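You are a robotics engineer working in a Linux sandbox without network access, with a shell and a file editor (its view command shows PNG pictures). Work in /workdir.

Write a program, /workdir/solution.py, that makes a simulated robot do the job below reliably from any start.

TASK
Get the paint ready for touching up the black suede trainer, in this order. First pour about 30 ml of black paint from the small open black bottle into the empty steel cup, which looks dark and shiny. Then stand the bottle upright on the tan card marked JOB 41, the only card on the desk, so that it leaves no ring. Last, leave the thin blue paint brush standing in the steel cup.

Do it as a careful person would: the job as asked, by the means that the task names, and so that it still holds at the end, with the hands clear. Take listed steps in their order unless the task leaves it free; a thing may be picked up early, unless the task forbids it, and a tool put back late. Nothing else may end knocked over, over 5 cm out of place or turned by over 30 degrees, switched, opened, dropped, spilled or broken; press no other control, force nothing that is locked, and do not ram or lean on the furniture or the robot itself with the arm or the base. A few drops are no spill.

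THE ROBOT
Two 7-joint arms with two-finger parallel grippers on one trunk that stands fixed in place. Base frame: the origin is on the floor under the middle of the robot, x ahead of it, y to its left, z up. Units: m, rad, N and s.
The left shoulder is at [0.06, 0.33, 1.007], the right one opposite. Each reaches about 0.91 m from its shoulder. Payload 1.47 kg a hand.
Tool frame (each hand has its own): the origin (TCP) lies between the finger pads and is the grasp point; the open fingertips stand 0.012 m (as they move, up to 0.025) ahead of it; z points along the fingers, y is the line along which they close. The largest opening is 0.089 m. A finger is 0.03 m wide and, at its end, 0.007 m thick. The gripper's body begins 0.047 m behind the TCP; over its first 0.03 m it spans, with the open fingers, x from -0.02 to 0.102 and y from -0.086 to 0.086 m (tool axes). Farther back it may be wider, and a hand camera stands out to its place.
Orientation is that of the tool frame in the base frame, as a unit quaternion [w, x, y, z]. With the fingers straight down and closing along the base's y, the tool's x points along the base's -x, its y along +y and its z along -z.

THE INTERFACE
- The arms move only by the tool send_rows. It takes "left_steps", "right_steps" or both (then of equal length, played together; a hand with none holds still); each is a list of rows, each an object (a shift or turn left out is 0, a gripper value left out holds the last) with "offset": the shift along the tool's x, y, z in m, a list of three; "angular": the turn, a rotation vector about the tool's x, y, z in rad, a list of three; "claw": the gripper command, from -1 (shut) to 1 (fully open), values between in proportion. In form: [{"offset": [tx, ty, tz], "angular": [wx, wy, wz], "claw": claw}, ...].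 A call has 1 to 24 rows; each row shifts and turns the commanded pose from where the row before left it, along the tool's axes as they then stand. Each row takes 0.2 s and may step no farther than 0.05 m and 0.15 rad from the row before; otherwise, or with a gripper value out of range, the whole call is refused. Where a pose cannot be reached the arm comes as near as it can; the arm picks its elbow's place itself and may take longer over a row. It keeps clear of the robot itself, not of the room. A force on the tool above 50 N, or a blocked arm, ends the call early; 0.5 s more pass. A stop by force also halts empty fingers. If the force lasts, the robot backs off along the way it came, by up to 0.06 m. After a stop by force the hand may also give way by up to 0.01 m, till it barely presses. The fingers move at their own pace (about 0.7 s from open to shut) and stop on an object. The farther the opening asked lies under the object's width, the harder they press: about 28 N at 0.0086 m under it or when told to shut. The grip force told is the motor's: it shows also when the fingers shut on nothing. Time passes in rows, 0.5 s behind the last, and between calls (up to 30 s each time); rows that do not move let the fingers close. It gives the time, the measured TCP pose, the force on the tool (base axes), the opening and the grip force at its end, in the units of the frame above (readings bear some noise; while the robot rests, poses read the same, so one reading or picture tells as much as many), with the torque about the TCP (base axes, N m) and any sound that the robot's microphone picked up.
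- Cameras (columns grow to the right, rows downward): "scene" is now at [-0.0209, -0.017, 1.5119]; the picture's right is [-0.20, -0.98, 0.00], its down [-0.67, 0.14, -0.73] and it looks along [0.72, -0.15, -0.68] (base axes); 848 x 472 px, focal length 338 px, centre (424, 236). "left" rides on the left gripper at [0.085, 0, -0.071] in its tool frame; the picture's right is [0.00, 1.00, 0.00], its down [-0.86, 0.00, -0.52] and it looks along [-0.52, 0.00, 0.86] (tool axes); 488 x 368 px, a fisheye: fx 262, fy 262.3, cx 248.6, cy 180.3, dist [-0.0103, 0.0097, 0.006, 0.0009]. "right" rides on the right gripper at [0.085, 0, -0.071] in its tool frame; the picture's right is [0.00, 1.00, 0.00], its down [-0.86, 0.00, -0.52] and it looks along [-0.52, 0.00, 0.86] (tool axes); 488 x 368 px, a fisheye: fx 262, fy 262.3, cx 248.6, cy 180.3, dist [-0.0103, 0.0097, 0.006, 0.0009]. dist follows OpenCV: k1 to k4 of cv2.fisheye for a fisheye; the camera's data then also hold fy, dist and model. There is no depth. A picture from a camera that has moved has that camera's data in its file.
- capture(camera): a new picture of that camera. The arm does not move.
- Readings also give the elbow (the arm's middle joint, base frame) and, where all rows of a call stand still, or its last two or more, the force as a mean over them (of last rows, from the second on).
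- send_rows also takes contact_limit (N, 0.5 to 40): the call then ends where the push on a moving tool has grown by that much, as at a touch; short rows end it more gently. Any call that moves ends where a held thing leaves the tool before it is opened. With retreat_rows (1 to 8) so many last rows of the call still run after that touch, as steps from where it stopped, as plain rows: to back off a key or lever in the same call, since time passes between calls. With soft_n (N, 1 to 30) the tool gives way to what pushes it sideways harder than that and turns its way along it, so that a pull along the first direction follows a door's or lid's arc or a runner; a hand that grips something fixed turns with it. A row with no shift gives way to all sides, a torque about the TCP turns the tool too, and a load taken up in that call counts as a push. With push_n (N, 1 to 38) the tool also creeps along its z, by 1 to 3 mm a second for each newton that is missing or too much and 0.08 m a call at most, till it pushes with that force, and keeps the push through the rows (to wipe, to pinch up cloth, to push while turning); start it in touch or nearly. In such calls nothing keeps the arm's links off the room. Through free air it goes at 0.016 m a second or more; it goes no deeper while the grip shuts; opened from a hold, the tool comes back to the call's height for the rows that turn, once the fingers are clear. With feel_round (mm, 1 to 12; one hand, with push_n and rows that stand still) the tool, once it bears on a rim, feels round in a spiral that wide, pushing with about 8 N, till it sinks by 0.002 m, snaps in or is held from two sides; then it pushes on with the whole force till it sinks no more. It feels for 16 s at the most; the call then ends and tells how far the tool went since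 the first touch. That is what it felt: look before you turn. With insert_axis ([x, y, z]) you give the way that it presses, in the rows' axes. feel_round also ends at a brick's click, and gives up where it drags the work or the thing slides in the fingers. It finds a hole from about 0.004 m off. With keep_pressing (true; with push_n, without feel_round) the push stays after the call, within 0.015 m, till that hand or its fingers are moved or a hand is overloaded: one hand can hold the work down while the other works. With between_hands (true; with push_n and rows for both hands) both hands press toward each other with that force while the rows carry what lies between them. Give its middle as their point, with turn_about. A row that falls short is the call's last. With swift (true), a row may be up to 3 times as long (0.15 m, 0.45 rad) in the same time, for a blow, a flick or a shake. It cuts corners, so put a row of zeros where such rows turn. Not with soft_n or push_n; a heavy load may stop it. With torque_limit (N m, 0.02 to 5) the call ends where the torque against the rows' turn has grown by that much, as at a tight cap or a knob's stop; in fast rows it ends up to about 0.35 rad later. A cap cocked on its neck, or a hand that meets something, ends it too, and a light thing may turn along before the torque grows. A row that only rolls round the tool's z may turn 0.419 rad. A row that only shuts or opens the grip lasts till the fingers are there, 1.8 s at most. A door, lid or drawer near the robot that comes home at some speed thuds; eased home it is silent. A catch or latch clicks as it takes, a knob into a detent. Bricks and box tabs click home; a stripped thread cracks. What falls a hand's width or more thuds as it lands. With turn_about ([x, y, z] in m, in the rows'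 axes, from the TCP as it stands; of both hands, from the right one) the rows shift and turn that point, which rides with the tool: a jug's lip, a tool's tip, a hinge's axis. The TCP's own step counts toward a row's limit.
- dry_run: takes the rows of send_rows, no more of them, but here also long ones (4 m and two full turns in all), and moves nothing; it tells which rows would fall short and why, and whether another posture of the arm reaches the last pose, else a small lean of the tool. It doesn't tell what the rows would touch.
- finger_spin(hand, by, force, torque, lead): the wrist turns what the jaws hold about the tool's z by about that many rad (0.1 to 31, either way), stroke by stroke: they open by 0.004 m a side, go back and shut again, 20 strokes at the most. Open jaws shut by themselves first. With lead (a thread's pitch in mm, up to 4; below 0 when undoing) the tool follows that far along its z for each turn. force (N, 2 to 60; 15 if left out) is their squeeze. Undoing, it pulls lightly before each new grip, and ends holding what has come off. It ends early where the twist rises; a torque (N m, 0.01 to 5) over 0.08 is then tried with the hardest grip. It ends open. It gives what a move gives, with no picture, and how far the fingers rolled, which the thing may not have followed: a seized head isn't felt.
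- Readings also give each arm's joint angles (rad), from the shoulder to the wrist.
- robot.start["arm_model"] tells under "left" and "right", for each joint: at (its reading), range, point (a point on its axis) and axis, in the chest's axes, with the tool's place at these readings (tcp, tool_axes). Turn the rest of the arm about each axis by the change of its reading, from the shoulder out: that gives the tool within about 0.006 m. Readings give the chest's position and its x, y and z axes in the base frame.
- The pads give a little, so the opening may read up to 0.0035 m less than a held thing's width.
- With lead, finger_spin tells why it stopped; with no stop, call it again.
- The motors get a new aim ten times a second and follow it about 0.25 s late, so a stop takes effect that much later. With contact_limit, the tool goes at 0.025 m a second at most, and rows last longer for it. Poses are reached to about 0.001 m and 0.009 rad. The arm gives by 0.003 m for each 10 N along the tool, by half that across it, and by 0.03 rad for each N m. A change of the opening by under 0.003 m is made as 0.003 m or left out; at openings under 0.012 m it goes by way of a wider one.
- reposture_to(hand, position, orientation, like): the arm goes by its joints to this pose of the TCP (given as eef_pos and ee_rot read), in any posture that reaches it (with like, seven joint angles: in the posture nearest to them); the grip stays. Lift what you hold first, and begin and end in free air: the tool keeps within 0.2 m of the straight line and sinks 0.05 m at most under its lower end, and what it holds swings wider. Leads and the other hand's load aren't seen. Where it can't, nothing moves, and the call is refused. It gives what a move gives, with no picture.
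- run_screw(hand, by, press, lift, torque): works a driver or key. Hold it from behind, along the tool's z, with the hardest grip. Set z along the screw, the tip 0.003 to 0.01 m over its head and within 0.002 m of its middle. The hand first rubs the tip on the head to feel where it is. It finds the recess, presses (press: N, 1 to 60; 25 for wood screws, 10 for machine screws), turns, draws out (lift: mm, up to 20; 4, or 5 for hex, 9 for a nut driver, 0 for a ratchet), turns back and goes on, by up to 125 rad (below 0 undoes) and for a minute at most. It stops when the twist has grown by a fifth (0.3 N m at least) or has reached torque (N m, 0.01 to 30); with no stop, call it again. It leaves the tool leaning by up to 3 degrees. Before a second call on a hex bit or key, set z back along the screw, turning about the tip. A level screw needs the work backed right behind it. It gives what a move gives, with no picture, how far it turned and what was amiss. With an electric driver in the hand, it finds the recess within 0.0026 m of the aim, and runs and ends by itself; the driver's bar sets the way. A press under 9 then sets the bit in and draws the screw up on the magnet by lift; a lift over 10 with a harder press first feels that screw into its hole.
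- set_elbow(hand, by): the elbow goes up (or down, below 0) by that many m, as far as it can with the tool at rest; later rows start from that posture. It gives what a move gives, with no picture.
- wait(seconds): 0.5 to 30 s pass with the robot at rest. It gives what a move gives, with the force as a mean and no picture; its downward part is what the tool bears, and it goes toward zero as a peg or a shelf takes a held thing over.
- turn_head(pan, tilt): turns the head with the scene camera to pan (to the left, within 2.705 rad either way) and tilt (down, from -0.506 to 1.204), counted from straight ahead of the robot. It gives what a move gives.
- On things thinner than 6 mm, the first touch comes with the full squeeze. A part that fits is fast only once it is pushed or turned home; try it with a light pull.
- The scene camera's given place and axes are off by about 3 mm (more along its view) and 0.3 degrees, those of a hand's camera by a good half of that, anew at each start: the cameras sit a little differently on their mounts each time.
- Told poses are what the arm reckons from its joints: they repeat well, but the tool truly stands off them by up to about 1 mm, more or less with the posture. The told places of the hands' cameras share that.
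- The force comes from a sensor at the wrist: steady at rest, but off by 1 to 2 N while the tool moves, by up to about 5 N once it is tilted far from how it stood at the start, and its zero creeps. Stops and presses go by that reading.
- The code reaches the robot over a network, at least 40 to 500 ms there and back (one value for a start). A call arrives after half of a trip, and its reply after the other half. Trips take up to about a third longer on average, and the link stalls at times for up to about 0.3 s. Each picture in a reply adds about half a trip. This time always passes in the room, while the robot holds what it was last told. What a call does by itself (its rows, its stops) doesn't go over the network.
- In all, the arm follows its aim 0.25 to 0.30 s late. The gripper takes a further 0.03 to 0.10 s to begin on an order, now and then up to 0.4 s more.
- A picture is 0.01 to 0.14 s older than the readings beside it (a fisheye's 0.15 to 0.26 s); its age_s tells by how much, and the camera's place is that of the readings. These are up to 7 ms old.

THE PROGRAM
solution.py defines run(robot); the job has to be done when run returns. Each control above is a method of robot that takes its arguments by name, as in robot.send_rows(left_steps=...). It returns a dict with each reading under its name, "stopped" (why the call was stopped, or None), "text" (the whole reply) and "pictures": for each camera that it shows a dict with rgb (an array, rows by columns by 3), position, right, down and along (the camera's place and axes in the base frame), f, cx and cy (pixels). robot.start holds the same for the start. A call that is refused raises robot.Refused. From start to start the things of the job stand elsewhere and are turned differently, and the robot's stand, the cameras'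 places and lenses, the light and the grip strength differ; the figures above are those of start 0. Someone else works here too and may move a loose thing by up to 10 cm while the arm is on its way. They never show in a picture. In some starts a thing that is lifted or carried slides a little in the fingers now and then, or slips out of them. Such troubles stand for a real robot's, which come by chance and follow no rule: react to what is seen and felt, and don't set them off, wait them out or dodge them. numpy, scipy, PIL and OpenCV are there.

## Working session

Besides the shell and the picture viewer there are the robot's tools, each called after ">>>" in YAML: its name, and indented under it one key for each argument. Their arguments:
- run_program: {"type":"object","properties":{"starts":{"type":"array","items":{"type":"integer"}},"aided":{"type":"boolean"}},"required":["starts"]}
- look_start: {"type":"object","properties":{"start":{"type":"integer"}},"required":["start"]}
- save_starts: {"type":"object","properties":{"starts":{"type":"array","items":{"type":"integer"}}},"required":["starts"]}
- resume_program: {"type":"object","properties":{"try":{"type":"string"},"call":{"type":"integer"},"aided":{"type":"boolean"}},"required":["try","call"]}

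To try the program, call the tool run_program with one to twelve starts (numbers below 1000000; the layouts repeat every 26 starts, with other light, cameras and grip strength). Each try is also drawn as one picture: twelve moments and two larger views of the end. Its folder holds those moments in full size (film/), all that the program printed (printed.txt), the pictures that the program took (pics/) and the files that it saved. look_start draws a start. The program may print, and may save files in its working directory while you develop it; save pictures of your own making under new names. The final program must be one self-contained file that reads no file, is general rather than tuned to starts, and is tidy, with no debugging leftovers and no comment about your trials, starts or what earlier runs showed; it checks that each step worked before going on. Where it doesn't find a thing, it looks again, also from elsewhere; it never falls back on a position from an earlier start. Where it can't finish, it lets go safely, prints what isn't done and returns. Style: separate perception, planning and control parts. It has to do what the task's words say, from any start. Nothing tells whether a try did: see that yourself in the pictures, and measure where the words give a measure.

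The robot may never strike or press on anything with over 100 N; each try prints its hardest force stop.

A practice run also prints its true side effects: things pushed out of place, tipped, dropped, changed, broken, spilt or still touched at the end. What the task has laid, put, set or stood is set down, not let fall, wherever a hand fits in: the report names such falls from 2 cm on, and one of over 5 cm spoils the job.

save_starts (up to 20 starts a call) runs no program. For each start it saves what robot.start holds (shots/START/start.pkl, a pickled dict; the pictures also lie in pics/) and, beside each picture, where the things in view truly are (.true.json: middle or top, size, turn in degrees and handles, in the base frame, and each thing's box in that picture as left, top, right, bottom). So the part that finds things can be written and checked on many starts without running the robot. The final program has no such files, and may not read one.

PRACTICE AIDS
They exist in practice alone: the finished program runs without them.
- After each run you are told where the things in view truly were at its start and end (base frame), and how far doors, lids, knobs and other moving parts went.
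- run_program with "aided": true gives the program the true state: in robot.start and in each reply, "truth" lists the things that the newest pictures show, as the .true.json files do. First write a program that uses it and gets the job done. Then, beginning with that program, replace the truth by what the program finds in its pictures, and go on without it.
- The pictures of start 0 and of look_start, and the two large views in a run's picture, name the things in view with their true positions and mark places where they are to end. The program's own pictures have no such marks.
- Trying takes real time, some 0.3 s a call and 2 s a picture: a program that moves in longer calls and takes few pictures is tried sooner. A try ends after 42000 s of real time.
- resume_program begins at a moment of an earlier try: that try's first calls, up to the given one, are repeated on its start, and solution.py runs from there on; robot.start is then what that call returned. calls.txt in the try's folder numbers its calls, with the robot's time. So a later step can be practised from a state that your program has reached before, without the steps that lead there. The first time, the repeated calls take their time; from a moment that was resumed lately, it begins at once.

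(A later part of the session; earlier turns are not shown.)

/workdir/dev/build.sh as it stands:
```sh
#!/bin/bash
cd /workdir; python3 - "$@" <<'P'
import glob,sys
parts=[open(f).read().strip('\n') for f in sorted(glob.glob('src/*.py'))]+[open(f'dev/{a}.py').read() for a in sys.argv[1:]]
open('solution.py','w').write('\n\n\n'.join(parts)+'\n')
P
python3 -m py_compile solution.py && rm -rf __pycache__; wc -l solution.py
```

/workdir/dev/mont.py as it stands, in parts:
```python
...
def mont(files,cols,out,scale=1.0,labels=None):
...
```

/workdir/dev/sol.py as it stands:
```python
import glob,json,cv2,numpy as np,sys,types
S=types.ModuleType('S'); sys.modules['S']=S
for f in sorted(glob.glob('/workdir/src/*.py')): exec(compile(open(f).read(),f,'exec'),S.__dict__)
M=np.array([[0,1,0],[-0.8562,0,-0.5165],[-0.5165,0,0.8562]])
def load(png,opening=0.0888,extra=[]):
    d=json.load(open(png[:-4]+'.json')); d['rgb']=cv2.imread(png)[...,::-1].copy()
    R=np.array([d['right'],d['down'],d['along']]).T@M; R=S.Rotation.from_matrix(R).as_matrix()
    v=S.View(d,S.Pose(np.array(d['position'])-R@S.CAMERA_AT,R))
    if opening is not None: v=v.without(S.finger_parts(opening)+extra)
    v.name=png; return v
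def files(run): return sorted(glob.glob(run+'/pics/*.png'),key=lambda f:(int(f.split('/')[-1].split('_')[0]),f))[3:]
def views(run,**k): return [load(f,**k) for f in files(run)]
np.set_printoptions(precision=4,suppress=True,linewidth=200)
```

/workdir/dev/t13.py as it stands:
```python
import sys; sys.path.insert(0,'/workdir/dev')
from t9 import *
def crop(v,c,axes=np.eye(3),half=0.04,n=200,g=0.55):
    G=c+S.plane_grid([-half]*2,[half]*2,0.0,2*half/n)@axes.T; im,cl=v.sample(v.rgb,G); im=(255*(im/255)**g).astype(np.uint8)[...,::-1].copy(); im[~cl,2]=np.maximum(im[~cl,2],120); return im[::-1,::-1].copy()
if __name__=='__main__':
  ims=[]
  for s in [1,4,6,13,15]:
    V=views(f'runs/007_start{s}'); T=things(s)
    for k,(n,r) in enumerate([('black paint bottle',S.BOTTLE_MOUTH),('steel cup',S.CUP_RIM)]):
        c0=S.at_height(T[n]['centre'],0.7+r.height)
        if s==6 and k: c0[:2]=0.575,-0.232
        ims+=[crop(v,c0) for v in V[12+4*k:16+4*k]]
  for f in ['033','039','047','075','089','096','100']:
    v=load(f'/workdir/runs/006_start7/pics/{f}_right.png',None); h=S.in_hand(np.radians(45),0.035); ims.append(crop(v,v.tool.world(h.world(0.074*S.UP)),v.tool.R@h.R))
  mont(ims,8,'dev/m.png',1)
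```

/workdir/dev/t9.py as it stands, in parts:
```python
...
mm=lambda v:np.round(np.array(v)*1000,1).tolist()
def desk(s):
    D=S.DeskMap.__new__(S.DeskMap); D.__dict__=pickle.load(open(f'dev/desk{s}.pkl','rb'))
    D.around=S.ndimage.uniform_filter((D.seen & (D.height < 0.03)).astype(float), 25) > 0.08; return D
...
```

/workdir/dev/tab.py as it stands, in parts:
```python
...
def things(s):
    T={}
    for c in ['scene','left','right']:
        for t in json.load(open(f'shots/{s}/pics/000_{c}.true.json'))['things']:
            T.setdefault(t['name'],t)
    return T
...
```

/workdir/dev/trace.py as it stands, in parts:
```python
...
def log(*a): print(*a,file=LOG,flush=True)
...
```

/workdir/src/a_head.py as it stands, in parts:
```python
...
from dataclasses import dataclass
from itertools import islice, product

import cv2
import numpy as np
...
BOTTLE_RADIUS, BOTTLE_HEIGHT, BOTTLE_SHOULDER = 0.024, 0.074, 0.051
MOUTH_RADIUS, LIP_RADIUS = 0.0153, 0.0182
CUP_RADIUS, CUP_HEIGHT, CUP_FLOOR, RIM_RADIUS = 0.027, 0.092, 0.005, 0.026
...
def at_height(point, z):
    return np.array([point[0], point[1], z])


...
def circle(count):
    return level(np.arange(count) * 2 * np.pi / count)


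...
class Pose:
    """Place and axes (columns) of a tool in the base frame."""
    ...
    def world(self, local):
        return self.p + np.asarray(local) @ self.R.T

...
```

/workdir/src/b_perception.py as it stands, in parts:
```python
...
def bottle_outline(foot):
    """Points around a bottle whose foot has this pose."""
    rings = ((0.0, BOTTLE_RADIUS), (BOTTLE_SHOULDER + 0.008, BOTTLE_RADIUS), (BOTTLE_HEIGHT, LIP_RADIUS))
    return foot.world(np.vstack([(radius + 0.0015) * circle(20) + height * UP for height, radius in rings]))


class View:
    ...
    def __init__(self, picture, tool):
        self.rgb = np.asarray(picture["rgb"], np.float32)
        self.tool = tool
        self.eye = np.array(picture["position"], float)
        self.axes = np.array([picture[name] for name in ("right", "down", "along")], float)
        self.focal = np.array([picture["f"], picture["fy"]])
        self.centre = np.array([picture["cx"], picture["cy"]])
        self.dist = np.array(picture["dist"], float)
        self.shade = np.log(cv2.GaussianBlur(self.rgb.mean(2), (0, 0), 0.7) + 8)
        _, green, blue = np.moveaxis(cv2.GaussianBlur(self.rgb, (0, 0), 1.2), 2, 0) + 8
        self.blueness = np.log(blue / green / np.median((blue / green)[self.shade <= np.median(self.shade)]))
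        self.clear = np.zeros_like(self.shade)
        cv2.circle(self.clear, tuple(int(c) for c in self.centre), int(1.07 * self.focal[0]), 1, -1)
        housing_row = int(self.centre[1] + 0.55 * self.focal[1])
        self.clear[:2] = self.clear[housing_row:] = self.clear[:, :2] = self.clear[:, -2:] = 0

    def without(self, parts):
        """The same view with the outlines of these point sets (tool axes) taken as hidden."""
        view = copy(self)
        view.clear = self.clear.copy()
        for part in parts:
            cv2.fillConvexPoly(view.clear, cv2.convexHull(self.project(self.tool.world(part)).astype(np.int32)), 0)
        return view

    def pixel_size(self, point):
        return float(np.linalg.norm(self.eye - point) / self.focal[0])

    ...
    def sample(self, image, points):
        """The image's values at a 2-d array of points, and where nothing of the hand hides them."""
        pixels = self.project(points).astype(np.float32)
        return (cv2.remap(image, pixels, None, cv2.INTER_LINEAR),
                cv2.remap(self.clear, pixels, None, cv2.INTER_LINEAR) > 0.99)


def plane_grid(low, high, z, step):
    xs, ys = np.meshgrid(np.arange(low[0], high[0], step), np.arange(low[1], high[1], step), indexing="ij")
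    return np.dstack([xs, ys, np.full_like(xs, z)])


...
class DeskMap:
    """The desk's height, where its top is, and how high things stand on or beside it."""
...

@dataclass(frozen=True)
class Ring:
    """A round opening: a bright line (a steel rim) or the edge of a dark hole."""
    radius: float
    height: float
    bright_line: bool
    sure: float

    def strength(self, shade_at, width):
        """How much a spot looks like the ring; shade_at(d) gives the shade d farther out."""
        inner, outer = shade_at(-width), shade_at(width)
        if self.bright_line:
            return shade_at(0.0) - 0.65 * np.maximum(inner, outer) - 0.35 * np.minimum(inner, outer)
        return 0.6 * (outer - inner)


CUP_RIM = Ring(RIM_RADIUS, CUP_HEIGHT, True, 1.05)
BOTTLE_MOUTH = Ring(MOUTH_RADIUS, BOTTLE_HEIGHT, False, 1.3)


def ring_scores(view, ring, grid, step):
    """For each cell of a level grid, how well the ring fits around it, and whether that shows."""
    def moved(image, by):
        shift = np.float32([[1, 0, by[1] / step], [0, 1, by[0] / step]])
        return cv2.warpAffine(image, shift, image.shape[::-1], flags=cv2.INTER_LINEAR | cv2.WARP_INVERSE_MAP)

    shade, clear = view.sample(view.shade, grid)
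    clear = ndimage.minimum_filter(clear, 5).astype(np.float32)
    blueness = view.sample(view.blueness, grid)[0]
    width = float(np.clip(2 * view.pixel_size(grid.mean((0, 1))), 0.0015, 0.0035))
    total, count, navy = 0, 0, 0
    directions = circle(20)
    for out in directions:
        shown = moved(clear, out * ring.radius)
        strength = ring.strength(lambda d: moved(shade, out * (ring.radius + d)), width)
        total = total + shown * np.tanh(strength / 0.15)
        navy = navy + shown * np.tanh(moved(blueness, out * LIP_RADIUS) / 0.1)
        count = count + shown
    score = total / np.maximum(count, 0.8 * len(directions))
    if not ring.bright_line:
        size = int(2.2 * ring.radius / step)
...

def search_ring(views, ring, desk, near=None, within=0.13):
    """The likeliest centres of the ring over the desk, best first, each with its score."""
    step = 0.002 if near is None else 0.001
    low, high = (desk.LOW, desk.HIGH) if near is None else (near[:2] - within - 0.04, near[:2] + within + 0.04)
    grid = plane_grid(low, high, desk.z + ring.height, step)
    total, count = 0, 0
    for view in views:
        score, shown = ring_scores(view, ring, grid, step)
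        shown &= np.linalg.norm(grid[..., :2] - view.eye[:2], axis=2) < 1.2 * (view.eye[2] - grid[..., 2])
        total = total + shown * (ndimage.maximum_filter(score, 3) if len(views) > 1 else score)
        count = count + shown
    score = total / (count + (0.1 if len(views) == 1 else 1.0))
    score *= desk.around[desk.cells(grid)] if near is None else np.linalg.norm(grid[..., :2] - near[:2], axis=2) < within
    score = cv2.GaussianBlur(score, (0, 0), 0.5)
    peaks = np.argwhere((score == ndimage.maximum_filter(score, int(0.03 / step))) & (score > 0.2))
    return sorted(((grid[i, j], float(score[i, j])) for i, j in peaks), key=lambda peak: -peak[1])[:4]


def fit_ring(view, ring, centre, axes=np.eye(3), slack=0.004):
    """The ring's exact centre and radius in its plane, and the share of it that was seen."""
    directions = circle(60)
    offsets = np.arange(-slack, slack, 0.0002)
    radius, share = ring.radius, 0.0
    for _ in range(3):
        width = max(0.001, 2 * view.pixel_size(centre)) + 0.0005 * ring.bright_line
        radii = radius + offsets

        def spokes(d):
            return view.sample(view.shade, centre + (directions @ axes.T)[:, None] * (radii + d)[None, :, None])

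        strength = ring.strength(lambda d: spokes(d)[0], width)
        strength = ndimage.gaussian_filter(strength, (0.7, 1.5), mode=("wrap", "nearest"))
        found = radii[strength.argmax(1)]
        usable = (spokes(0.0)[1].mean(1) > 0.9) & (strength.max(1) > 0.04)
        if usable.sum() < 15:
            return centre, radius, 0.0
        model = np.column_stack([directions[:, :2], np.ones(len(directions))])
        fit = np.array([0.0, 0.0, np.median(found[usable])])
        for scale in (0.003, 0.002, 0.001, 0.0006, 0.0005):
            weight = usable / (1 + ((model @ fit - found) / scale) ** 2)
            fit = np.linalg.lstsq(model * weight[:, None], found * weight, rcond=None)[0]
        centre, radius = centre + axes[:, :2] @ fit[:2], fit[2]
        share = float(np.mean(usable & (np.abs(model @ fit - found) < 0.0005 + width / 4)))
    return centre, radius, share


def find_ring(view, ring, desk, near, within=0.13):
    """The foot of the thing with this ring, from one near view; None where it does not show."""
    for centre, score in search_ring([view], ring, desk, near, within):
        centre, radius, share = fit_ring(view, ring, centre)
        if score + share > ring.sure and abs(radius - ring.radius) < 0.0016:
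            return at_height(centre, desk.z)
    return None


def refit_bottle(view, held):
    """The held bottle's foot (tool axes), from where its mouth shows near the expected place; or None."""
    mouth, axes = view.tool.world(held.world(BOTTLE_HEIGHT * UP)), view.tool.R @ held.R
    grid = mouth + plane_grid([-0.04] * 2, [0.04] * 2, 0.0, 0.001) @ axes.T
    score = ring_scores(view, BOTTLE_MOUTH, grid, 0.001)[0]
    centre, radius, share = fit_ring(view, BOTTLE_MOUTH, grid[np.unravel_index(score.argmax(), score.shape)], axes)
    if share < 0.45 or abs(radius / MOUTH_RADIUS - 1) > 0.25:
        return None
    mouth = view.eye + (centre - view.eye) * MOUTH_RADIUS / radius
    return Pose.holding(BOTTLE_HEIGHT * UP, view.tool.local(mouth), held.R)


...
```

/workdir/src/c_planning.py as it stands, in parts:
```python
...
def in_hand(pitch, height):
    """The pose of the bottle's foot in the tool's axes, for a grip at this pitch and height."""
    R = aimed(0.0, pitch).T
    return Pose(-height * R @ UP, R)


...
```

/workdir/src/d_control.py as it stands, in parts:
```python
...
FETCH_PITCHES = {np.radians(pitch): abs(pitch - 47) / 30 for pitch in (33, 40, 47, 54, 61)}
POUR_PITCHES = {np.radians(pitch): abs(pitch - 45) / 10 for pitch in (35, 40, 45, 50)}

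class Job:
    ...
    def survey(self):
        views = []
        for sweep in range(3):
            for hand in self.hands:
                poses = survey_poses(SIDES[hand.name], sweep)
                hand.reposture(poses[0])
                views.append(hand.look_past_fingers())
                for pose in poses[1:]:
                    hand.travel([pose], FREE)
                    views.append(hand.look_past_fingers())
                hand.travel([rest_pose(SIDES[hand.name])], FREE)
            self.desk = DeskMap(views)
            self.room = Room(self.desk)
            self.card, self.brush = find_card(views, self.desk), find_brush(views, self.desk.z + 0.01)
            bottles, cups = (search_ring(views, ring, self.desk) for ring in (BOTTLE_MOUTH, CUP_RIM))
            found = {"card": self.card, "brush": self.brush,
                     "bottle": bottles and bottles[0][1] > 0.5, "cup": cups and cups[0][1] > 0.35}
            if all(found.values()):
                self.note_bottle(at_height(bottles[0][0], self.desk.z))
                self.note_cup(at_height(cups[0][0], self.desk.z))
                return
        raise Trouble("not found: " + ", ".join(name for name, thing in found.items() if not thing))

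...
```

View /workdir/dev/m.png

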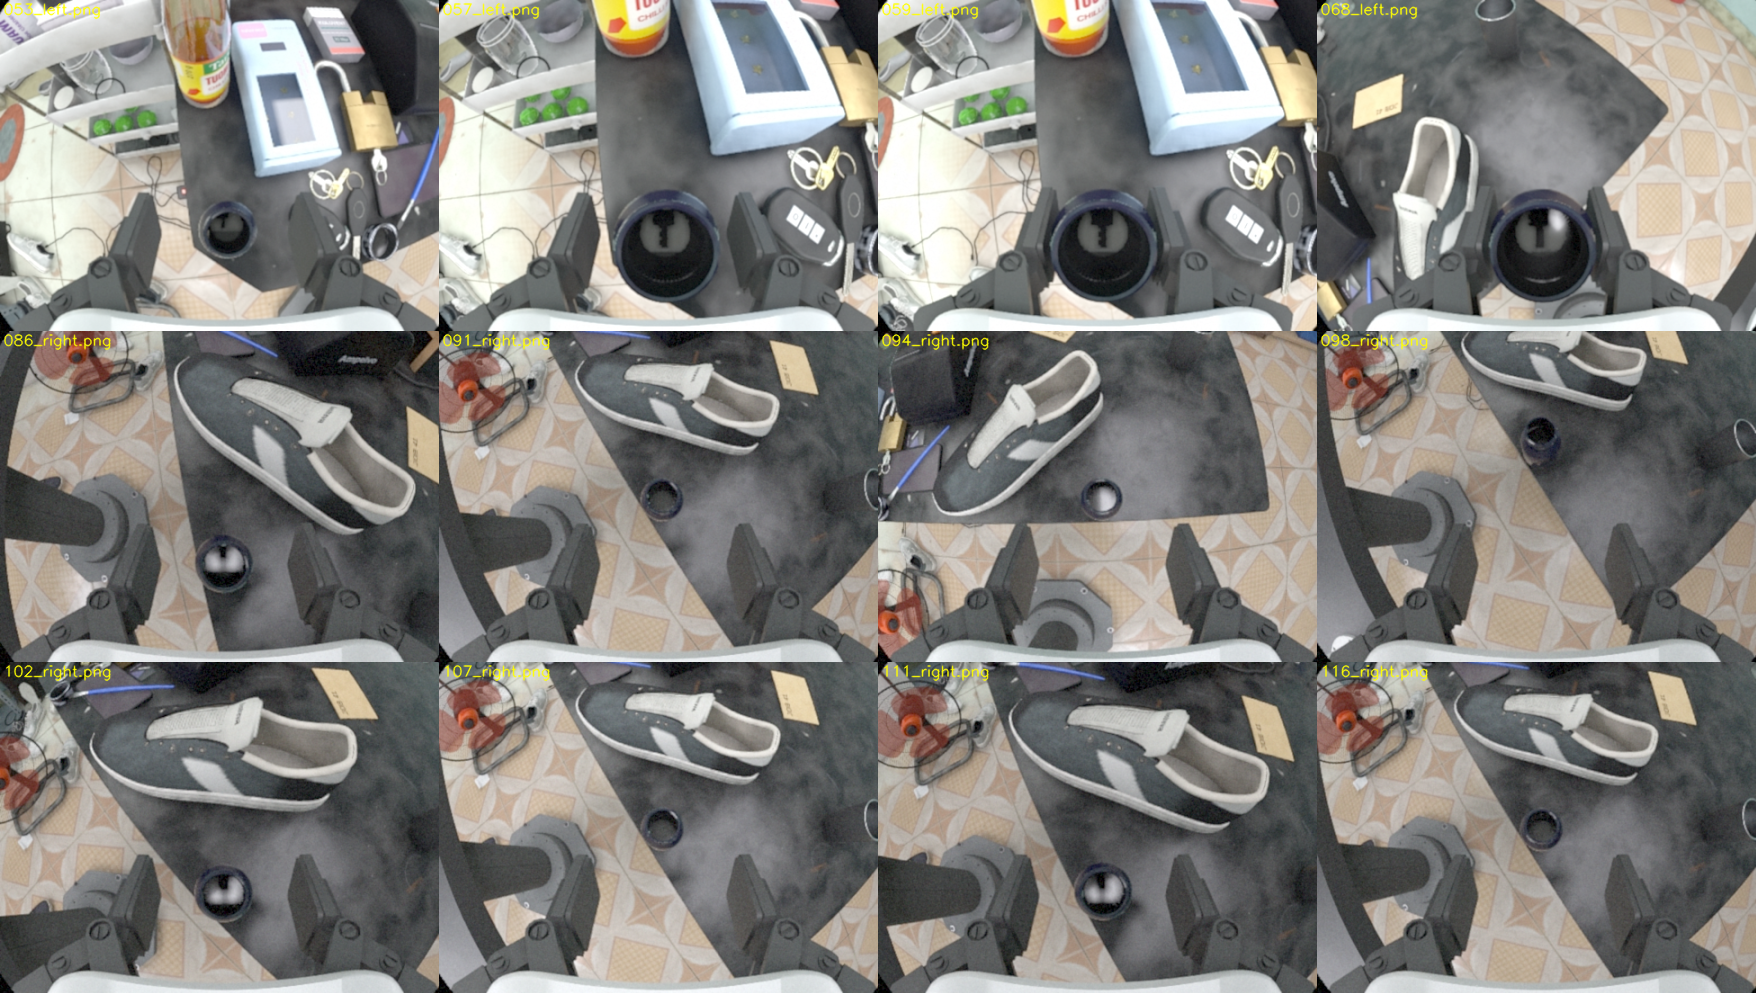

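```bash
cd /workdir && cat >> dev/sol.py <<'E'
import pickle
def run_views(run,who=None,tag=None,fingers=True):
    "views of a traced run with their notes"
    run=glob.glob(f'/workdir/runs/{run}*')[0]; fs=files(run); out=[]
    for m,f in zip(pickle.load(open(run+'/meta.pkl','rb')),fs):
        if (who and m['who'] not in who) or (tag and tag not in m['tag']): continue
        v=load(f,m['width'] if fingers else None); v.m=m; v.truth={t['name']:t for t in m['truth']}; v.held=m['held'] and S.Pose(*m['held']); out.append(v)
    return out
def run_desk(run):
    D=S.DeskMap.__new__(S.DeskMap); D.__dict__=pickle.load(open(glob.glob(f'/workdir/runs/{run}*')[0]+'/desk.pkl','rb')); return D
E
python3 - <<'E'
import sys; sys.path.insert(0,'/workdir/dev')
from t13 import *
L=[(v,np.array(v.truth['black paint bottle']['centre'])) for v in run_views('009',['pick_bottle','views_around'])]; L=[L[i] for i in (0,3,4,5,6)]
for s,k in [(1,13),(4,13),(15,13),(15,15),(23,15)]: L.append((views(f'runs/007_start{s}')[k],np.array(things(s)['black paint bottle']['centre'])))
ims=[];b=[]
for v,c in L:
    c=S.at_height(c,0.774); ims.append(crop(v,c,half=0.05,n=180)); G=c+S.plane_grid([-.05]*2,[.05]*2,0.0,0.1/180); b.append(cv2.applyColorMap(np.clip(128+400*v.sample(v.blueness,G)[0],0,255).astype(np.uint8)[::-1,::-1].copy(),cv2.COLORMAP_TURBO))
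    print([(round(sc,2),mm(p[:2]-c[:2]),np.round(S.fit_ring(v,S.BOTTLE_MOUTH,p)[1:],4)) for p,sc in S.search_ring([v],S.BOTTLE_MOUTH,run_desk('009'),c)[:2]])
mont(ims+b,10,'dev/m.png',1)
E
```

```text
[(0.88, [0.0, 0.0], array([0.0149, 0.85  ])), (0.38, [86.0, -14.0], array([0.015, 0.4  ]))]
[(0.58, [-1.0, -17.0], array([0.0148, 0.4833])), (0.37, [-5.0, 21.0], array([0.0138, 0.3667]))]
[(0.57, [-2.0, 2.0], array([0.015 , 0.6667])), (0.43, [62.0, 4.0], array([0.0147, 0.5333]))]
[(0.37, [-13.0, 20.0], array([0.0173, 0.4   ])), (0.35, [59.0, 16.0], array([0.0116, 0.3333]))]
[(0.9, [0.0, 0.0], array([0.0148, 0.8833])), (0.47, [99.0, 3.0], array([0.015 , 0.4333]))]
[(0.56, [-80.0, -67.0], array([0.0146, 0.75  ])), (0.56, [-11.0, -30.0], array([0.0146, 0.3333]))]
[(0.55, [-27.0, -80.0], array([0.0131, 0.5   ])), (0.45, [38.0, -35.0], array([0.0143, 0.3333]))]
[(0.58, [-42.0, -83.0], array([0.0135, 0.5167])), (0.53, [-14.0, -29.0], array([0.0179, 0.3   ]))]
[(0.9, [0.0, -2.0], array([0.0148, 0.8833])), (0.45, [26.0, -26.0], array([0.0167, 0.2833]))]
[(0.9, [1.0, 0.0], array([0.015 , 0.9667])), (0.48, [44.0, -77.0], array([0.0099, 0.4333]))]
```

View /workdir/dev/m.png

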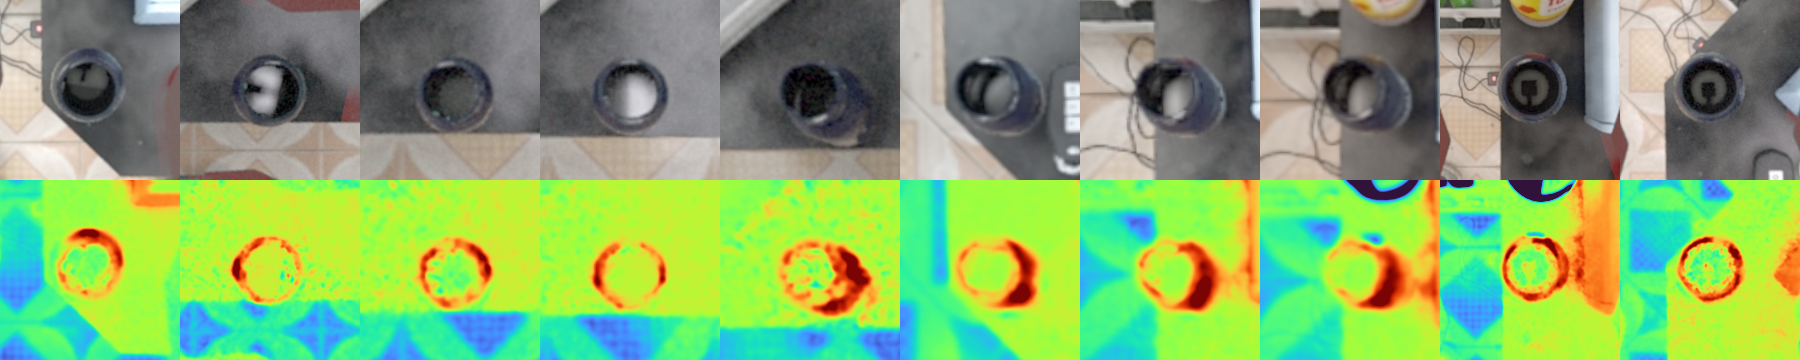

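```bash
cd /workdir && python3 - <<'E'
p='/workdir/src/b_perception.py'; s=open(p).read()
s=s.replace('''        self.blueness = np.log(blue / green / np.median((blue / green)[self.shade <= np.median(self.shade)]))
''','''        self.tones = np.dstack([self.shade, np.log(blue / green)])
''')
a=s.index('@dataclass(frozen=True)\nclass Ring'); b=s.index('def search_ring')
s=s[:a]+'''@dataclass(frozen=True)
class Ring:
    """A round opening, with the score from which it counts as found.

    likeness(at, width) tells from -1 to 1 how much spots look like its edge;
    at(d) gives the shade and the blueness d farther out, and width is that of the picture's blur."""
    radius: float
    height: float
    likeness: Callable
    sure: float


def bright_line(at, width):
    inner, middle, outer = at(-width)[0], at(0.0)[0], at(width)[0]
    return np.tanh((middle - 0.65 * np.maximum(inner, outer) - 0.35 * np.minimum(inner, outer)) / 0.15)


def navy_lip(at, width):
    """A dark, bluish lip around a hole that is black, or bright where the paint mirrors a lamp."""
    edge = at(width)[0] - at(-width)[0]
    lip, hole = at(0.002 + width / 2), at(-0.003 - width / 2)
    likeness = 0.45 * np.tanh(np.maximum(edge, -0.25 * edge) / 0.5) + 0.55 * np.tanh((lip[1] - hole[1]) / 0.08)
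    return likeness * np.clip((np.log(130.0) - lip[0]) / 0.5, 0, 1)


CUP_RIM = Ring(RIM_RADIUS, CUP_HEIGHT, bright_line, 0.42)
BOTTLE_MOUTH = Ring(MOUTH_RADIUS, BOTTLE_HEIGHT, navy_lip, 0.5)


def ring_scores(view, ring, grid, step):
    """For each cell of a flat grid, how well the ring fits around it, and whether that shows."""
    def moved(image, by):
        shift = np.float32([[1, 0, by[1] / step], [0, 1, by[0] / step]])
        return cv2.warpAffine(image, shift, image.shape[::-1], flags=cv2.INTER_LINEAR | cv2.WARP_INVERSE_MAP)

    tones, clear = view.sample(view.tones, grid)
    tones, clear = cv2.split(tones), ndimage.minimum_filter(clear, 5).astype(np.float32)
    width = float(np.clip(2 * view.pixel_size(grid.mean((0, 1))), 0.0015, 0.0035))
    total, count = 0, 0
    directions = circle(20)
    for out in directions:
        shown = moved(clear, out * ring.radius)
        total = total + shown * ring.likeness(lambda d: [moved(tone, out * (ring.radius + d)) for tone in tones], width)
        count = count + shown
    return total / np.maximum(count, 0.8 * len(directions)), count > 0.7 * len(directions)


'''+s[b:]
a=s.index('def fit_ring('); b=s.index('def refit_bottle')
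s=s[:a]+'''def best_circle(votes, shifts, changes):
    """The circle with the most votes, as shift, change of radius and mean vote; all in table steps.

    votes holds a row for each spoke of a circle, along it from the inside out, the circle in the middle."""
    spokes = circle(len(votes))[:, :2]
    trials = np.array(list(product(shifts, shifts, changes)))
    along = np.rint(trials[:, :2] @ spokes.T + trials[:, 2:] + votes.shape[1] // 2).astype(int)
    scores = votes[np.arange(len(votes)), np.clip(along, 0, votes.shape[1] - 1)].mean(1)
    weights = np.maximum(scores - 0.96 * scores.max(), 0) + 1e-12
    best = weights @ trials / weights.sum()
    return best[:2], best[2], float(scores.max())


def fit_ring(view, ring, centre, axes=np.eye(3), slack=0.0015):
    """The ring's exact centre and radius in its plane, and its score there."""
    step, spokes = 0.0002, circle(60) @ axes.T
    radii = ring.radius + step * np.arange(-50, 51)
    width = max(0.0008, 1.7 * view.pixel_size(centre))

    def at(d):
        return np.moveaxis(view.sample(view.tones, centre + spokes[:, None] * (radii + d)[:, None])[0], 2, 0)

    shown = view.sample(view.shade, centre + spokes[:, None] * radii[:, None])[1]
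    reach = int(slack / step)
    shift, change, score = best_circle(ring.likeness(at, width) * shown, range(-12, 13), range(-reach, reach + 1))
    return centre + step * axes[:, :2] @ shift, ring.radius + step * change, score / max(shown[:, 50].mean(), 0.8)


def find_ring(view, ring, desk, near, within=0.13):
    """The foot of the thing with this ring, from one near view; None where it does not show."""
    fits = [fit_ring(view, ring, centre) for centre, _ in search_ring([view], ring, desk, near, within)]
    centre, _, score = max(fits, key=lambda fit: fit[2], default=(None, None, 0))
    return at_height(centre, desk.z) if score > ring.sure else None


'''+s[b:]
s=s.replace('''    centre, radius, share = fit_ring(view, BOTTLE_MOUTH, grid[np.unravel_index(score.argmax(), score.shape)], axes)
    if share < 0.45 or abs(radius / MOUTH_RADIUS - 1) > 0.25:
''','''    centre, radius, score = fit_ring(view, BOTTLE_MOUTH, grid[np.unravel_index(score.argmax(), score.shape)], axes, 0.003)
    if score < BOTTLE_MOUTH.sure:
''')
open(p,'w').write(s)
p='/workdir/src/a_head.py'; s=open(p).read()
s=s.replace("from itertools import islice, product\n","from itertools import islice, product\nfrom typing import Callable\n")
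open(p,'w').write(s)
E
cat > dev/t14.py <<'E'
import sys; sys.path.insert(0,'/workdir/dev')
from t13 import *
def show(v,r,c,D,name):
    f=sorted([S.fit_ring(v,r,p) for p,sc in S.search_ring([v],r,D,c+[0.02,0.02,0])],key=lambda f:-f[2])[:2]
    return ' '.join(f"{mm(p[:2]-c[:2])} r{ra*1000:.1f} s{sc:.2f}" if k==0 else f"(next {sc:.2f})" for k,(p,ra,sc) in enumerate(f))
D=run_desk('009')
for v in run_views('009',['pick_bottle','views_around']):
    if v.eye[2]>0.9: print(v.m['n'],show(v,S.BOTTLE_MOUTH,np.array(v.truth['black paint bottle']['centre']),D,''))
for s in [1,4,6,15,23]:
    V=views(f'runs/007_start{s}'); T=things(s)
    print(s,' | '.join(show(v,S.BOTTLE_MOUTH,np.array(T['black paint bottle']['centre']),D,'') for v in V[12:16]))
    print(s,' | '.join(show(v,S.CUP_RIM,np.array(T['steel cup']['centre']),D,'') for v in V[16:20]))
for s in [13, 15, 23, 20, 17, 22]:
    V=views(f'runs/008_start{s}')[:16]; T=things(s); print(s,[(mm(c[:2]-T['black paint bottle']['centre'][:2]),round(k,2)) for c,k in S.search_ring(V,S.BOTTLE_MOUTH,desk(s))][:3])
for f in ['033','039','047','075','089','096','100']:
    v=load(f'/workdir/runs/006_start7/pics/{f}_right.png',None); h=S.in_hand(np.radians(45),0.035); r=S.refit_bottle(v,h); print(f,None if r is None else mm((r.p-h.p)@h.R),end=' ')
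for v in run_views('009',fingers=False)[19:22]:
    h=S.in_hand(np.radians(47),0.042); r=S.refit_bottle(v,h); print(None if r is None else mm((r.p-h.p)@h.R),end=' ')
E
python3 dev/t14.py
```

```text
21 [1.1, 0.0] r14.1 s0.80 (next 0.39)
25 [-0.3, -1.3] r14.4 s0.71 (next 0.42)
26 [-2.0, -1.4] r14.6 s0.71 (next 0.31)
27 [-1.3, -0.4] r15.1 s0.68 (next 0.32)
28 [-1.4, -1.3] r14.2 s0.79 (next 0.29)
29 [-1.3, -0.5] r14.5 s0.77 (next 0.36)
30 [-1.5, -1.5] r14.8 s0.73 (next 0.31)
31 [-0.8, -1.1] r14.7 s0.73 (next 0.35)
32 [-1.5, -1.7] r15.1 s0.76 (next 0.32)
33 [0.0, -1.6] r14.5 s0.71 (next 0.35)
34 [-2.1, -1.4] r15.1 s0.81 (next 0.30)
1 [-2.0, 4.8] r13.9 s0.71 (next 0.61) | [-1.7, -2.2] r14.1 s0.64 (next 0.60) | [-2.8, 3.2] r14.3 s0.81 (next 0.63) | [-1.1, 2.1] r14.3 s0.92 (next 0.50)
1 [0.9, -2.3] r26.0 s0.83 | [0.8, -2.3] r26.0 s0.85 | [0.8, -2.3] r26.0 s0.85 | [0.8, -2.3] r26.0 s0.86
4 [-2.0, 2.6] r14.0 s0.63 (next 0.49) | [-2.5, -2.2] r14.2 s0.64 (next 0.42) | [-1.0, 1.5] r14.5 s0.79 (next 0.45) | [0.2, 1.1] r14.5 s0.90 (next 0.48)
4 [2.8, -0.3] r26.2 s0.83 | [2.8, 0.8] r26.1 s0.81 | [2.3, -0.1] r26.3 s0.77 | [2.5, 0.1] r26.2 s0.66
6 [-3.6, 3.8] r13.9 s0.68 (next 0.45) | [-4.1, -2.8] r14.2 s0.67 (next 0.62) | [-3.2, 0.9] r14.3 s0.79 (next 0.60) | [-1.8, 0.5] r14.5 s0.92 (next 0.58)
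6 [0.2, 0.1] r25.8 s0.89 | [1.5, -0.7] r25.7 s0.79 | [24.6, 92.7] r25.4 s0.87 | [25.5, 92.0] r25.5 s0.87
15 [-0.5, -0.6] r14.2 s0.67 (next 0.53) | [-2.1, -5.8] r14.0 s0.58 (next 0.44) | [-0.6, -2.0] r14.1 s0.75 (next 0.53) | [0.6, -1.9] r14.3 s0.91 (next 0.50)
15 [0.8, -2.4] r26.4 s0.89 (next 0.36) | [0.3, -1.3] r26.2 s0.86 (next 0.38) | [0.4, -2.0] r26.4 s0.87 | [-0.1, -1.8] r26.5 s0.78
23 [3.7, 2.2] r14.1 s0.79 (next 0.39) | [-1.2, -5.7] r14.0 s0.55 (next 0.38) | [-0.6, -0.4] r14.0 s0.80 (next 0.32) | [0.8, -0.2] r14.4 s0.92 (next 0.38)
23 [0.6, 3.3] r26.2 s0.76 | [0.8, 3.5] r26.3 s0.77 | [0.8, 3.5] r26.3 s0.76 | [0.8, 3.5] r26.3 s0.76
13 [([-5.0, -391.0], 0.36), ([83.0, -489.0], 0.33), ([-3.0, 5.0], 0.32)]
15 [([2.0, -2.0], 0.37), ([288.0, -352.0], 0.35), ([276.0, -70.0], 0.35)]
23 [([2.0, -498.0], 0.33), ([168.0, -704.0], 0.33), ([-92.0, -398.0], 0.3)]
20 [([1.0, -2.0], 0.46), ([247.0, -348.0], 0.37), ([391.0, -324.0], 0.35)]
17 [([17.0, -505.0], 0.4), ([123.0, -93.0], 0.3), ([1.0, 3.0], 0.28)]
22 [([376.0, -329.0], 0.39), ([2.0, -1.0], 0.36), ([42.0, -109.0], 0.35)]
033 [-4.2, 2.2, -7.4] 039 [-4.8, 2.8, -10.7] 047 [-5.2, 2.4, -8.6] 075 None 089 None 096 [-5.0, 3.7, -12.4] 100 [-4.8, 2.8, -10.0] [-0.4, -1.9, -4.2] [-0.2, -1.0, -2.8] [-0.1, -0.8, -3.0] 
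```

```bash
cd /workdir && python3 - <<'E'
import sys; sys.path.insert(0,'/workdir/dev')
from t13 import *
L=[(load(f'/workdir/runs/006_start7/pics/{f}_right.png',None),S.in_hand(np.radians(45),0.035),[-0.0045,0.0024,0]) for f in ['033','047','089','100']]+[(v,S.in_hand(np.radians(47),0.042),[0,0,0]) for v in run_views('009',fingers=False)[20:22]]
ims=[]
for v,h,o in L:
    im=crop(v,v.tool.world(h.world(0.074*S.UP+o)),v.tool.R@h.R,half=0.024,n=480,g=0.4)
    for r in (15,18): 
        for a in np.arange(0,6.28,0.3): cv2.circle(im,(int(240+10*r*np.cos(a)),int(240+10*r*np.sin(a))),1,(0,255,0),-1)
    ims.append(im)
mont(ims,3,'dev/m.png',1)
E
```

```text
(no output)
```

View /workdir/dev/m.png

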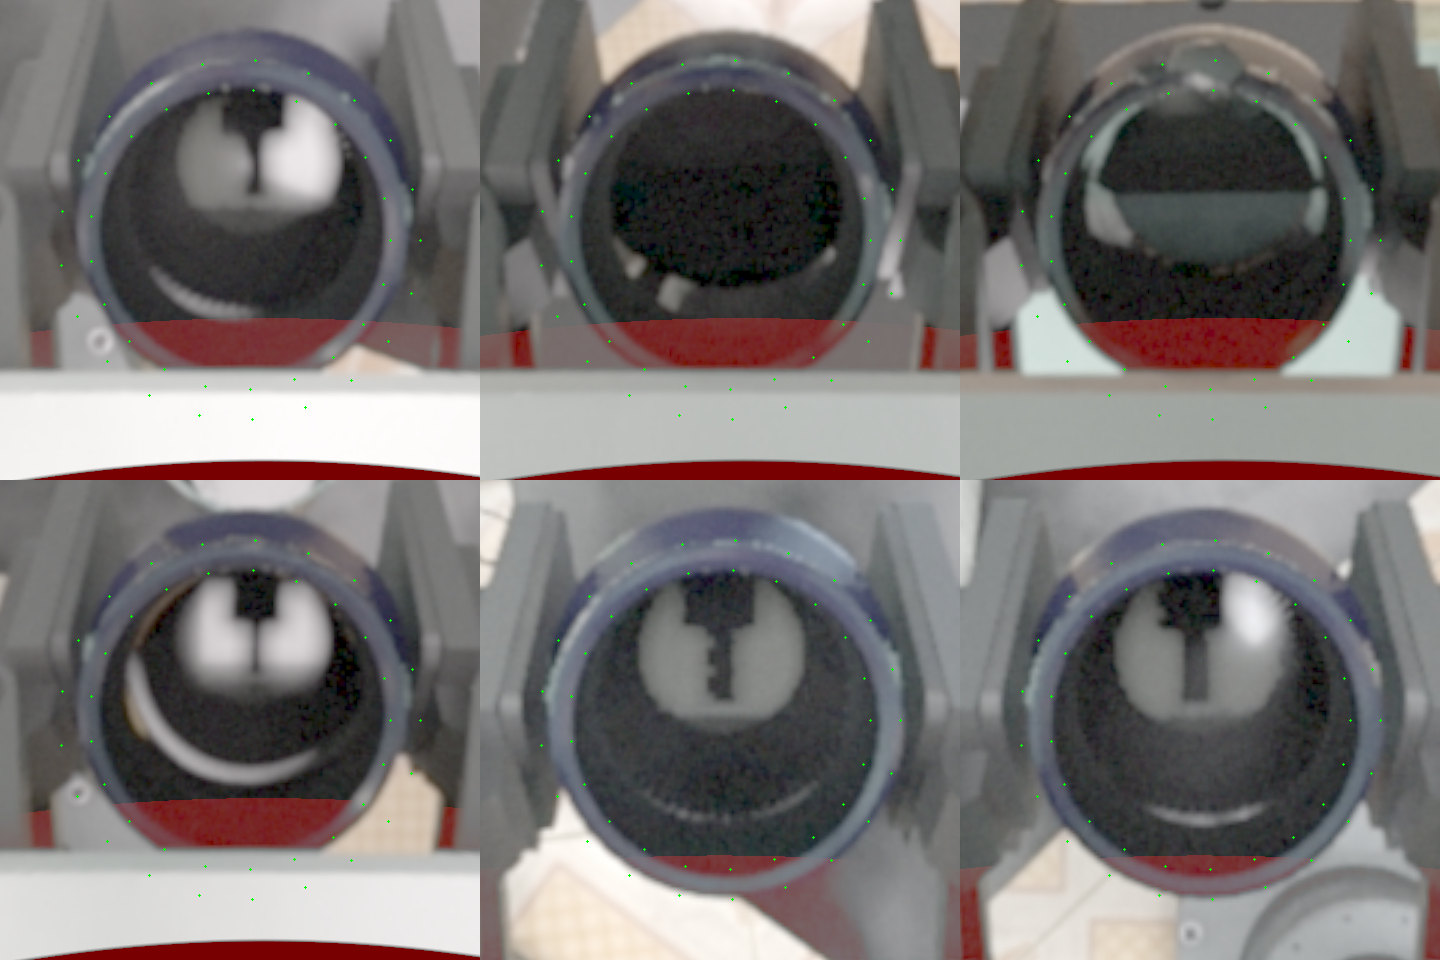

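```bash
cd /workdir && python3 - <<'E'
p='/workdir/src/b_perception.py'; s=open(p).read()
s=s.replace('''        self.tones = np.dstack([self.shade, np.log(blue / green)])
''','''        blueness = np.log(blue / green)
        self.tones = np.dstack([self.shade, blueness - np.median(blueness[self.shade <= np.median(self.shade)])])
''')
s=s.replace('''CUP_RIM = Ring(''','''def dark_hole(at, width):
    """A black hole in something dark, the more so if that is bluish."""
    inner, outer = at(-width), at(width)
    return (np.tanh((outer[0] - inner[0]) / (0.25 if width > 0.002 else 0.8))
            * np.clip((np.log(110.0) - inner[0]) / 0.6, 0, 1) * np.minimum(0.75 + 0.5 * np.tanh(outer[1] / 0.1), 1))


CUP_RIM = Ring(''')
s=s.replace('''navy_lip, 0.5)
''','''navy_lip, 0.56)
MOUTH_EDGE = Ring(MOUTH_RADIUS, BOTTLE_HEIGHT, dark_hole, 0.2)
''')
s=s.replace('''        return None
    mouth = view.eye + (centre''','''        return None
    centre, radius, _ = fit_ring(view, MOUTH_EDGE, centre, axes, 0.003)
    mouth = view.eye + (centre''')
s=s.replace("width = max(0.0008, 1.7 * view.pixel_size(centre))","width = 1.7 * view.pixel_size(centre)")
open(p,'w').write(s)
p='/workdir/src/a_head.py'; s=open(p).read()
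s=s.replace("0.0153, 0.0182","0.015, 0.0175")
open(p,'w').write(s)
p='/workdir/src/d_control.py'; s=open(p).read()
s=s.replace("for ring in (BOTTLE_MOUTH, CUP_RIM))","for ring in (MOUTH_EDGE, CUP_RIM))").replace("bottles[0][1] > 0.5","bottles[0][1] > 0.45")
s=s.replace("POUR_PITCHES = {np.radians(pitch): abs(pitch - 45) / 10 for pitch in (35, 40, 45, 50)}","POUR_PITCHES = {np.radians(pitch): abs(pitch - 42) / 8 for pitch in (37, 42, 47)}")
open(p,'w').write(s)
p='/workdir/dev/t14.py'; s=open(p).read()
s=s.replace("S.search_ring(V,S.BOTTLE_MOUTH,desk(s))","S.search_ring(V,S.MOUTH_EDGE,desk(s))")
open(p,'w').write(s)
E
python3 dev/t14.py | tail -n 7
```

```text
13 [([3.0, 3.0], 0.7), ([157.0, -191.0], 0.46), ([-21.0, -25.0], 0.39)]
15 [([2.0, 0.0], 0.61), ([142.0, -60.0], 0.36), ([-40.0, -74.0], 0.36)]
23 [([0.0, 0.0], 0.56), ([-80.0, -438.0], 0.41), ([80.0, -198.0], 0.37)]
20 [([-3.0, -2.0], 0.68), ([429.0, 274.0], 0.45), ([469.0, 236.0], 0.42)]
17 [([3.0, 1.0], 0.64), ([107.0, -193.0], 0.38), ([-67.0, -445.0], 0.37)]
22 [([0.0, 3.0], 0.6), ([276.0, -351.0], 0.44), ([412.0, 271.0], 0.41)]
033 [-4.2, 2.2, -3.7] 039 [-4.1, 2.3, -3.7] 047 [-4.4, 2.3, -3.5] 075 None 089 None 096 [-4.2, 2.3, -3.7] 100 [-4.0, 2.3, -3.6] [-0.3, -1.5, 1.6] [-0.1, -0.6, 1.5] [-0.1, -0.6, 1.6] 
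```

```bash
cd /workdir && dev/build.sh trace pourdata
```

```text
1322 solution.py
```

>>> run_program:
  starts: [0,2]
  aided: true

```text
start 0: the program ran to its end; ended at 99 s after 50 calls; force stops 0; side effects: black paint is still touched; picture: runs/010_start0/film.png
truly, at the start (base frame, m): black paint bottle middle [0.544, 0.384, 0.737], turned 101.0 degrees; steel cup middle [0.73, -0.335, 0.746], turned 158.0 degrees; job board middle [0.826, -0.113, 0.701], turned 148.0 degrees; paint brush middle [0.558, 0.117, 0.712], turned 131.0 degrees; suede trainer middle [0.569, -0.075, 0.756], turned 125.0 degrees; black paint cap middle [0.49, 0.215, 0.709], turned 15.0 degrees
truly, at the end (base frame, m): black paint bottle middle [0.544, 0.384, 0.895], turned 101.0 degrees; steel cup middle [0.73, -0.335, 0.746], turned 158.0 degrees; job board middle [0.826, -0.113, 0.701], turned 148.0 degrees; paint brush middle [0.558, 0.117, 0.712], turned 131.0 degrees; sauce cap middle [0.697, 0.386, 0.902], turned -78.0 degrees; sauce bottle middle [0.697, 0.386, 0.804], turned -78.0 degrees; stud box lid middle [0.595, 0.31, 0.728], turned 1.0 degrees; lock button middle [0.539, 0.3, 0.714], slid to -0.0 (shut 0.0, open 0.001); unlock button middle [0.532, 0.292, 0.714], slid to -0.0 (shut 0.0, open 0.001); find button middle [0.524, 0.284, 0.714], slid to -0.0 (shut 0.0, open 0.001); key remote middle [0.526, 0.288, 0.707], turned 46.0 degrees; key bunch middle [0.569, 0.275, 0.703], turned 0.0 degrees; drawer key middle [0.568, 0.272, 0.701], turned to 0.0 degrees (shut -100.0, open 100.0); stud box middle [0.671, 0.311, 0.728], turned 1.0 degrees; brass key middle [0.565, 0.259, 0.706], turned to -0.0 degrees (shut -100.0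, open 100.0); star stud middle [0.65, 0.296, 0.707], turned 115.0 degrees
truly, parts that move: brass key turns from -100 (shut) to 100 (open) degrees: -0 at the start, -0 to -0 on the way, -0 at the end; drawer key turns from -100 (shut) to 100 (open) degrees: 0 at the start, 0 to 0 on the way, 0 at the end; padlock key turns from 0 (shut) to 90 (open) degrees: -0 at the start, -0 to -0 on the way, -0 at the end; padlock shackle turns from 0 (shut) to -180 (open) degrees: -183.6 at the start, -183.6 to -183.6 on the way, -183.6 at the end; ticket button slides from 0 (shut) to 2 (open) mm: -0 at the start, -0 to -0 on the way, -0 at the end; unlock button slides from 0 (shut) to 1 (open) mm: -0 at the start, -0 to -0 on the way, -0 at the end; find button slides from 0 (shut) to 1 (open) mm: -0 at the start, -0 to -0 on the way, -0 at the end; lock button slides from 0 (shut) to 1 (open) mm: -0 at the start, -0 to -0 on the way, -0 at the end
Not done: there is no free spot that both hands reach

start 2: the program ran to its end; ended at 451 s after 199 calls; force stops 0; side effects: black paint is still touched; picture: runs/010_start2/film.png
truly, at the start (base frame, m): black paint bottle middle [0.8, 0.441, 0.737], turned -45.0 degrees; steel cup middle [0.506, -0.225, 0.746], turned -148.0 degrees; job board middle [0.773, -0.237, 0.701], turned -150.0 degrees; paint brush middle [0.689, 0.254, 0.712], turned 86.0 degrees; suede trainer middle [0.562, 0.11, 0.756], turned 80.0 degrees
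truly, at the end (base frame, m): black paint bottle middle [0.771, -0.24, 0.874], turned 147.0 degrees; steel cup middle [0.506, -0.225, 0.746], turned -148.0 degrees; job board middle [0.773, -0.237, 0.701], turned -150.0 degrees; paint brush middle [0.689, 0.254, 0.712], turned 86.0 degrees; ticket printer plug middle [0.914, -0.111, 0.85], turned -45.0 degrees; ticket printer cord middle [0.871, -0.086, 0.731]; brown paint cap middle [1.025, -0.318, 0.768], turned -45.0 degrees; rinse glass middle [0.958, -0.399, 0.74], turned -45.0 degrees; horsehair shoe brush middle [0.99, -0.028, 0.986], turned -35.0 degrees; brown paint bottle middle [1.025, -0.318, 0.737], turned -45.0 degrees; ticket button middle [0.779, 0.067, 0.801], slid to -0.0 (shut 0.0, open 0.002); marker pen middle [1.071, -0.13, 0.979], turned 35.0 degrees; white paint cap middle [1.078, -0.385, 0.768], turned -45.0 degrees; ticket printer middle [0.781, 0.108, 0.751], turned -45.0 degrees; white paint bottle middle [1.078, -0.385, 0.737], turned -45.0 degrees; mixing cup middle [1.015, -0.47, 0.723], turned -45.0 degrees
truly, parts that move: ticket button slides from 0 (shut) to 2 (open) mm: -0 at the start, -0 to -0 on the way, -0 at the end; padlock key turns from 0 (shut) to 90 (open) degrees: -0 at the start, -0 to -0 on the way, -0 at the end; brass key turns from -100 (shut) to 100 (open) degrees: -0 at the start, -0 to -0 on the way, -0 at the end; drawer key turns from -100 (shut) to 100 (open) degrees: 0 at the start, 0 to 0 on the way, 0 at the end; key ring turns from -20 (shut) to 150 (open) degrees: -1.2 at the start, -1.2 to -1.2 on the way, -1.2 at the end; lock button slides from 0 (shut) to 1 (open) mm: -0 at the start, -0 to -0 on the way, -0 at the end; unlock button slides from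 0 (shut) to 1 (open) mm: -0 at the start, -0 to -0 on the way, -0 at the end; find button slides from 0 (shut) to 1 (open) mm: -0 at the start, -0 to -0 on the way, -0 at the end
Not done: the card did not stay in place
```

```bash
cd /workdir; tail -n 22 runs/010_start0/log.txt | cut -c1-120 | tail -n 6; grep -n -e POUR -e refit -e find_ -e TROUBLE -e stopped runs/010_start2/log.txt | cut -c1-150; python3 - <<'E'
import sys; sys.path.insert(0,'/workdir/dev')
from t13 import *
ims=[]
for r in ['009','010_start0','010_start2']:
    D=run_desk(r); im=cv2.applyColorMap(np.clip(D.height*1400,0,255).astype(np.uint8),cv2.COLORMAP_TURBO); im[~D.seen]=0
    cv2.drawContours(im,cv2.findContours(D.top.astype(np.uint8),0,1)[0],-1,(255,255,255),1); print(D.z)
    ims.append(cv2.resize(im[::-1,::-1],None,fx=1.5,fy=1.5,interpolation=0))
V=run_views('010_start2',['stand_on_card','views_around']); 
for v in V[-3:]:
    im=v.without([S.bottle_outline(v.held)]); x=im.rgb[...,::-1].astype(np.uint8); x[im.clear==0,2]=150; ims.append(x)
mont(ims,3,'dev/m.png',1)
E
```

```text
   ranked (33, 33, 4.58)
   ranked (0, 21, None)
   ranked (33, 33, 4.87)
   ranked (0, 21, None)
   ranked (31, 33, 4.9)
TROUBLE there is no free spot that both hands reach ['run', 'run', 'pour', 'hold_bottle', 'pass_bottle']
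39:   find_card Card(centre=array([ 0.776 , -0.238 ,  0.7012]), heading=np.float64(2.0943951023931953))
40:   find_brush Brush(butt=array([0.6846, 0.166 , 0.7092]), way=array([ 0.0816,  0.9967, -0.    ]))
43:  DRY True {'stopped': None, 'every row is in reach': ''}
47:   find_ring [0.8005 0.4423 0.6992]
51:   refit_bottle [ -1.5   0.6 -42.2]
54:   refit_bottle [ -1.8   0.9 -42.7]
78:   refit_bottle [ -2.4  -0.7 -43.6]
80:125.7 l send_rows p[ 0.3565 -0.0434  0.7463] w0.0460 F[0.3, -0.2, -0.7] q[-0.48  1.03  0.96  2.54 -0.38 -0.25 -1.14] stopped in row 12 (left hand):
99:   find_ring [ 0.3572 -0.0448  0.6992]
103:   refit_bottle [ -0.4   0.9 -40.5]
106:   refit_bottle [ -0.2   0.9 -40.7]
113:   find_ring [ 0.5058 -0.2254  0.6992]
115:   refit_bottle None
118:POUR [43.2059 30.    ] [0.083  0.083  0.083  0.0824 0.0813 0.0796 0.0771 0.0714 0.0552 0.0525 0.0501 0.0484 0.0461 0.0431 0.0395 0.035  0.0297 0.0
207:   find_card Card(centre=array([ 0.774 , -0.234 ,  0.7012]), heading=np.float64(2.0943951023931953))
209:   refit_bottle None
215:   find_card None
221:   find_card Card(centre=array([ 0.774 , -0.234 ,  0.7012]), heading=np.float64(2.0943951023931953))
223:   refit_bottle None
229:   find_card None
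235:   find_card Card(centre=array([ 0.776 , -0.236 ,  0.7012]), heading=np.float64(2.0943951023931953))
237:   refit_bottle None
243:   find_card None
249:   find_card Card(centre=array([ 0.776 , -0.236 ,  0.7012]), heading=np.float64(2.0943951023931953))
251:   refit_bottle None
257:   find_card None
259:TROUBLE the card did not stay in place ['_run_code', '<module>', 'run', 'run', 'stand_on_card']
0.7004917596456853
0.7006109217037573
0.6992252943094658
```

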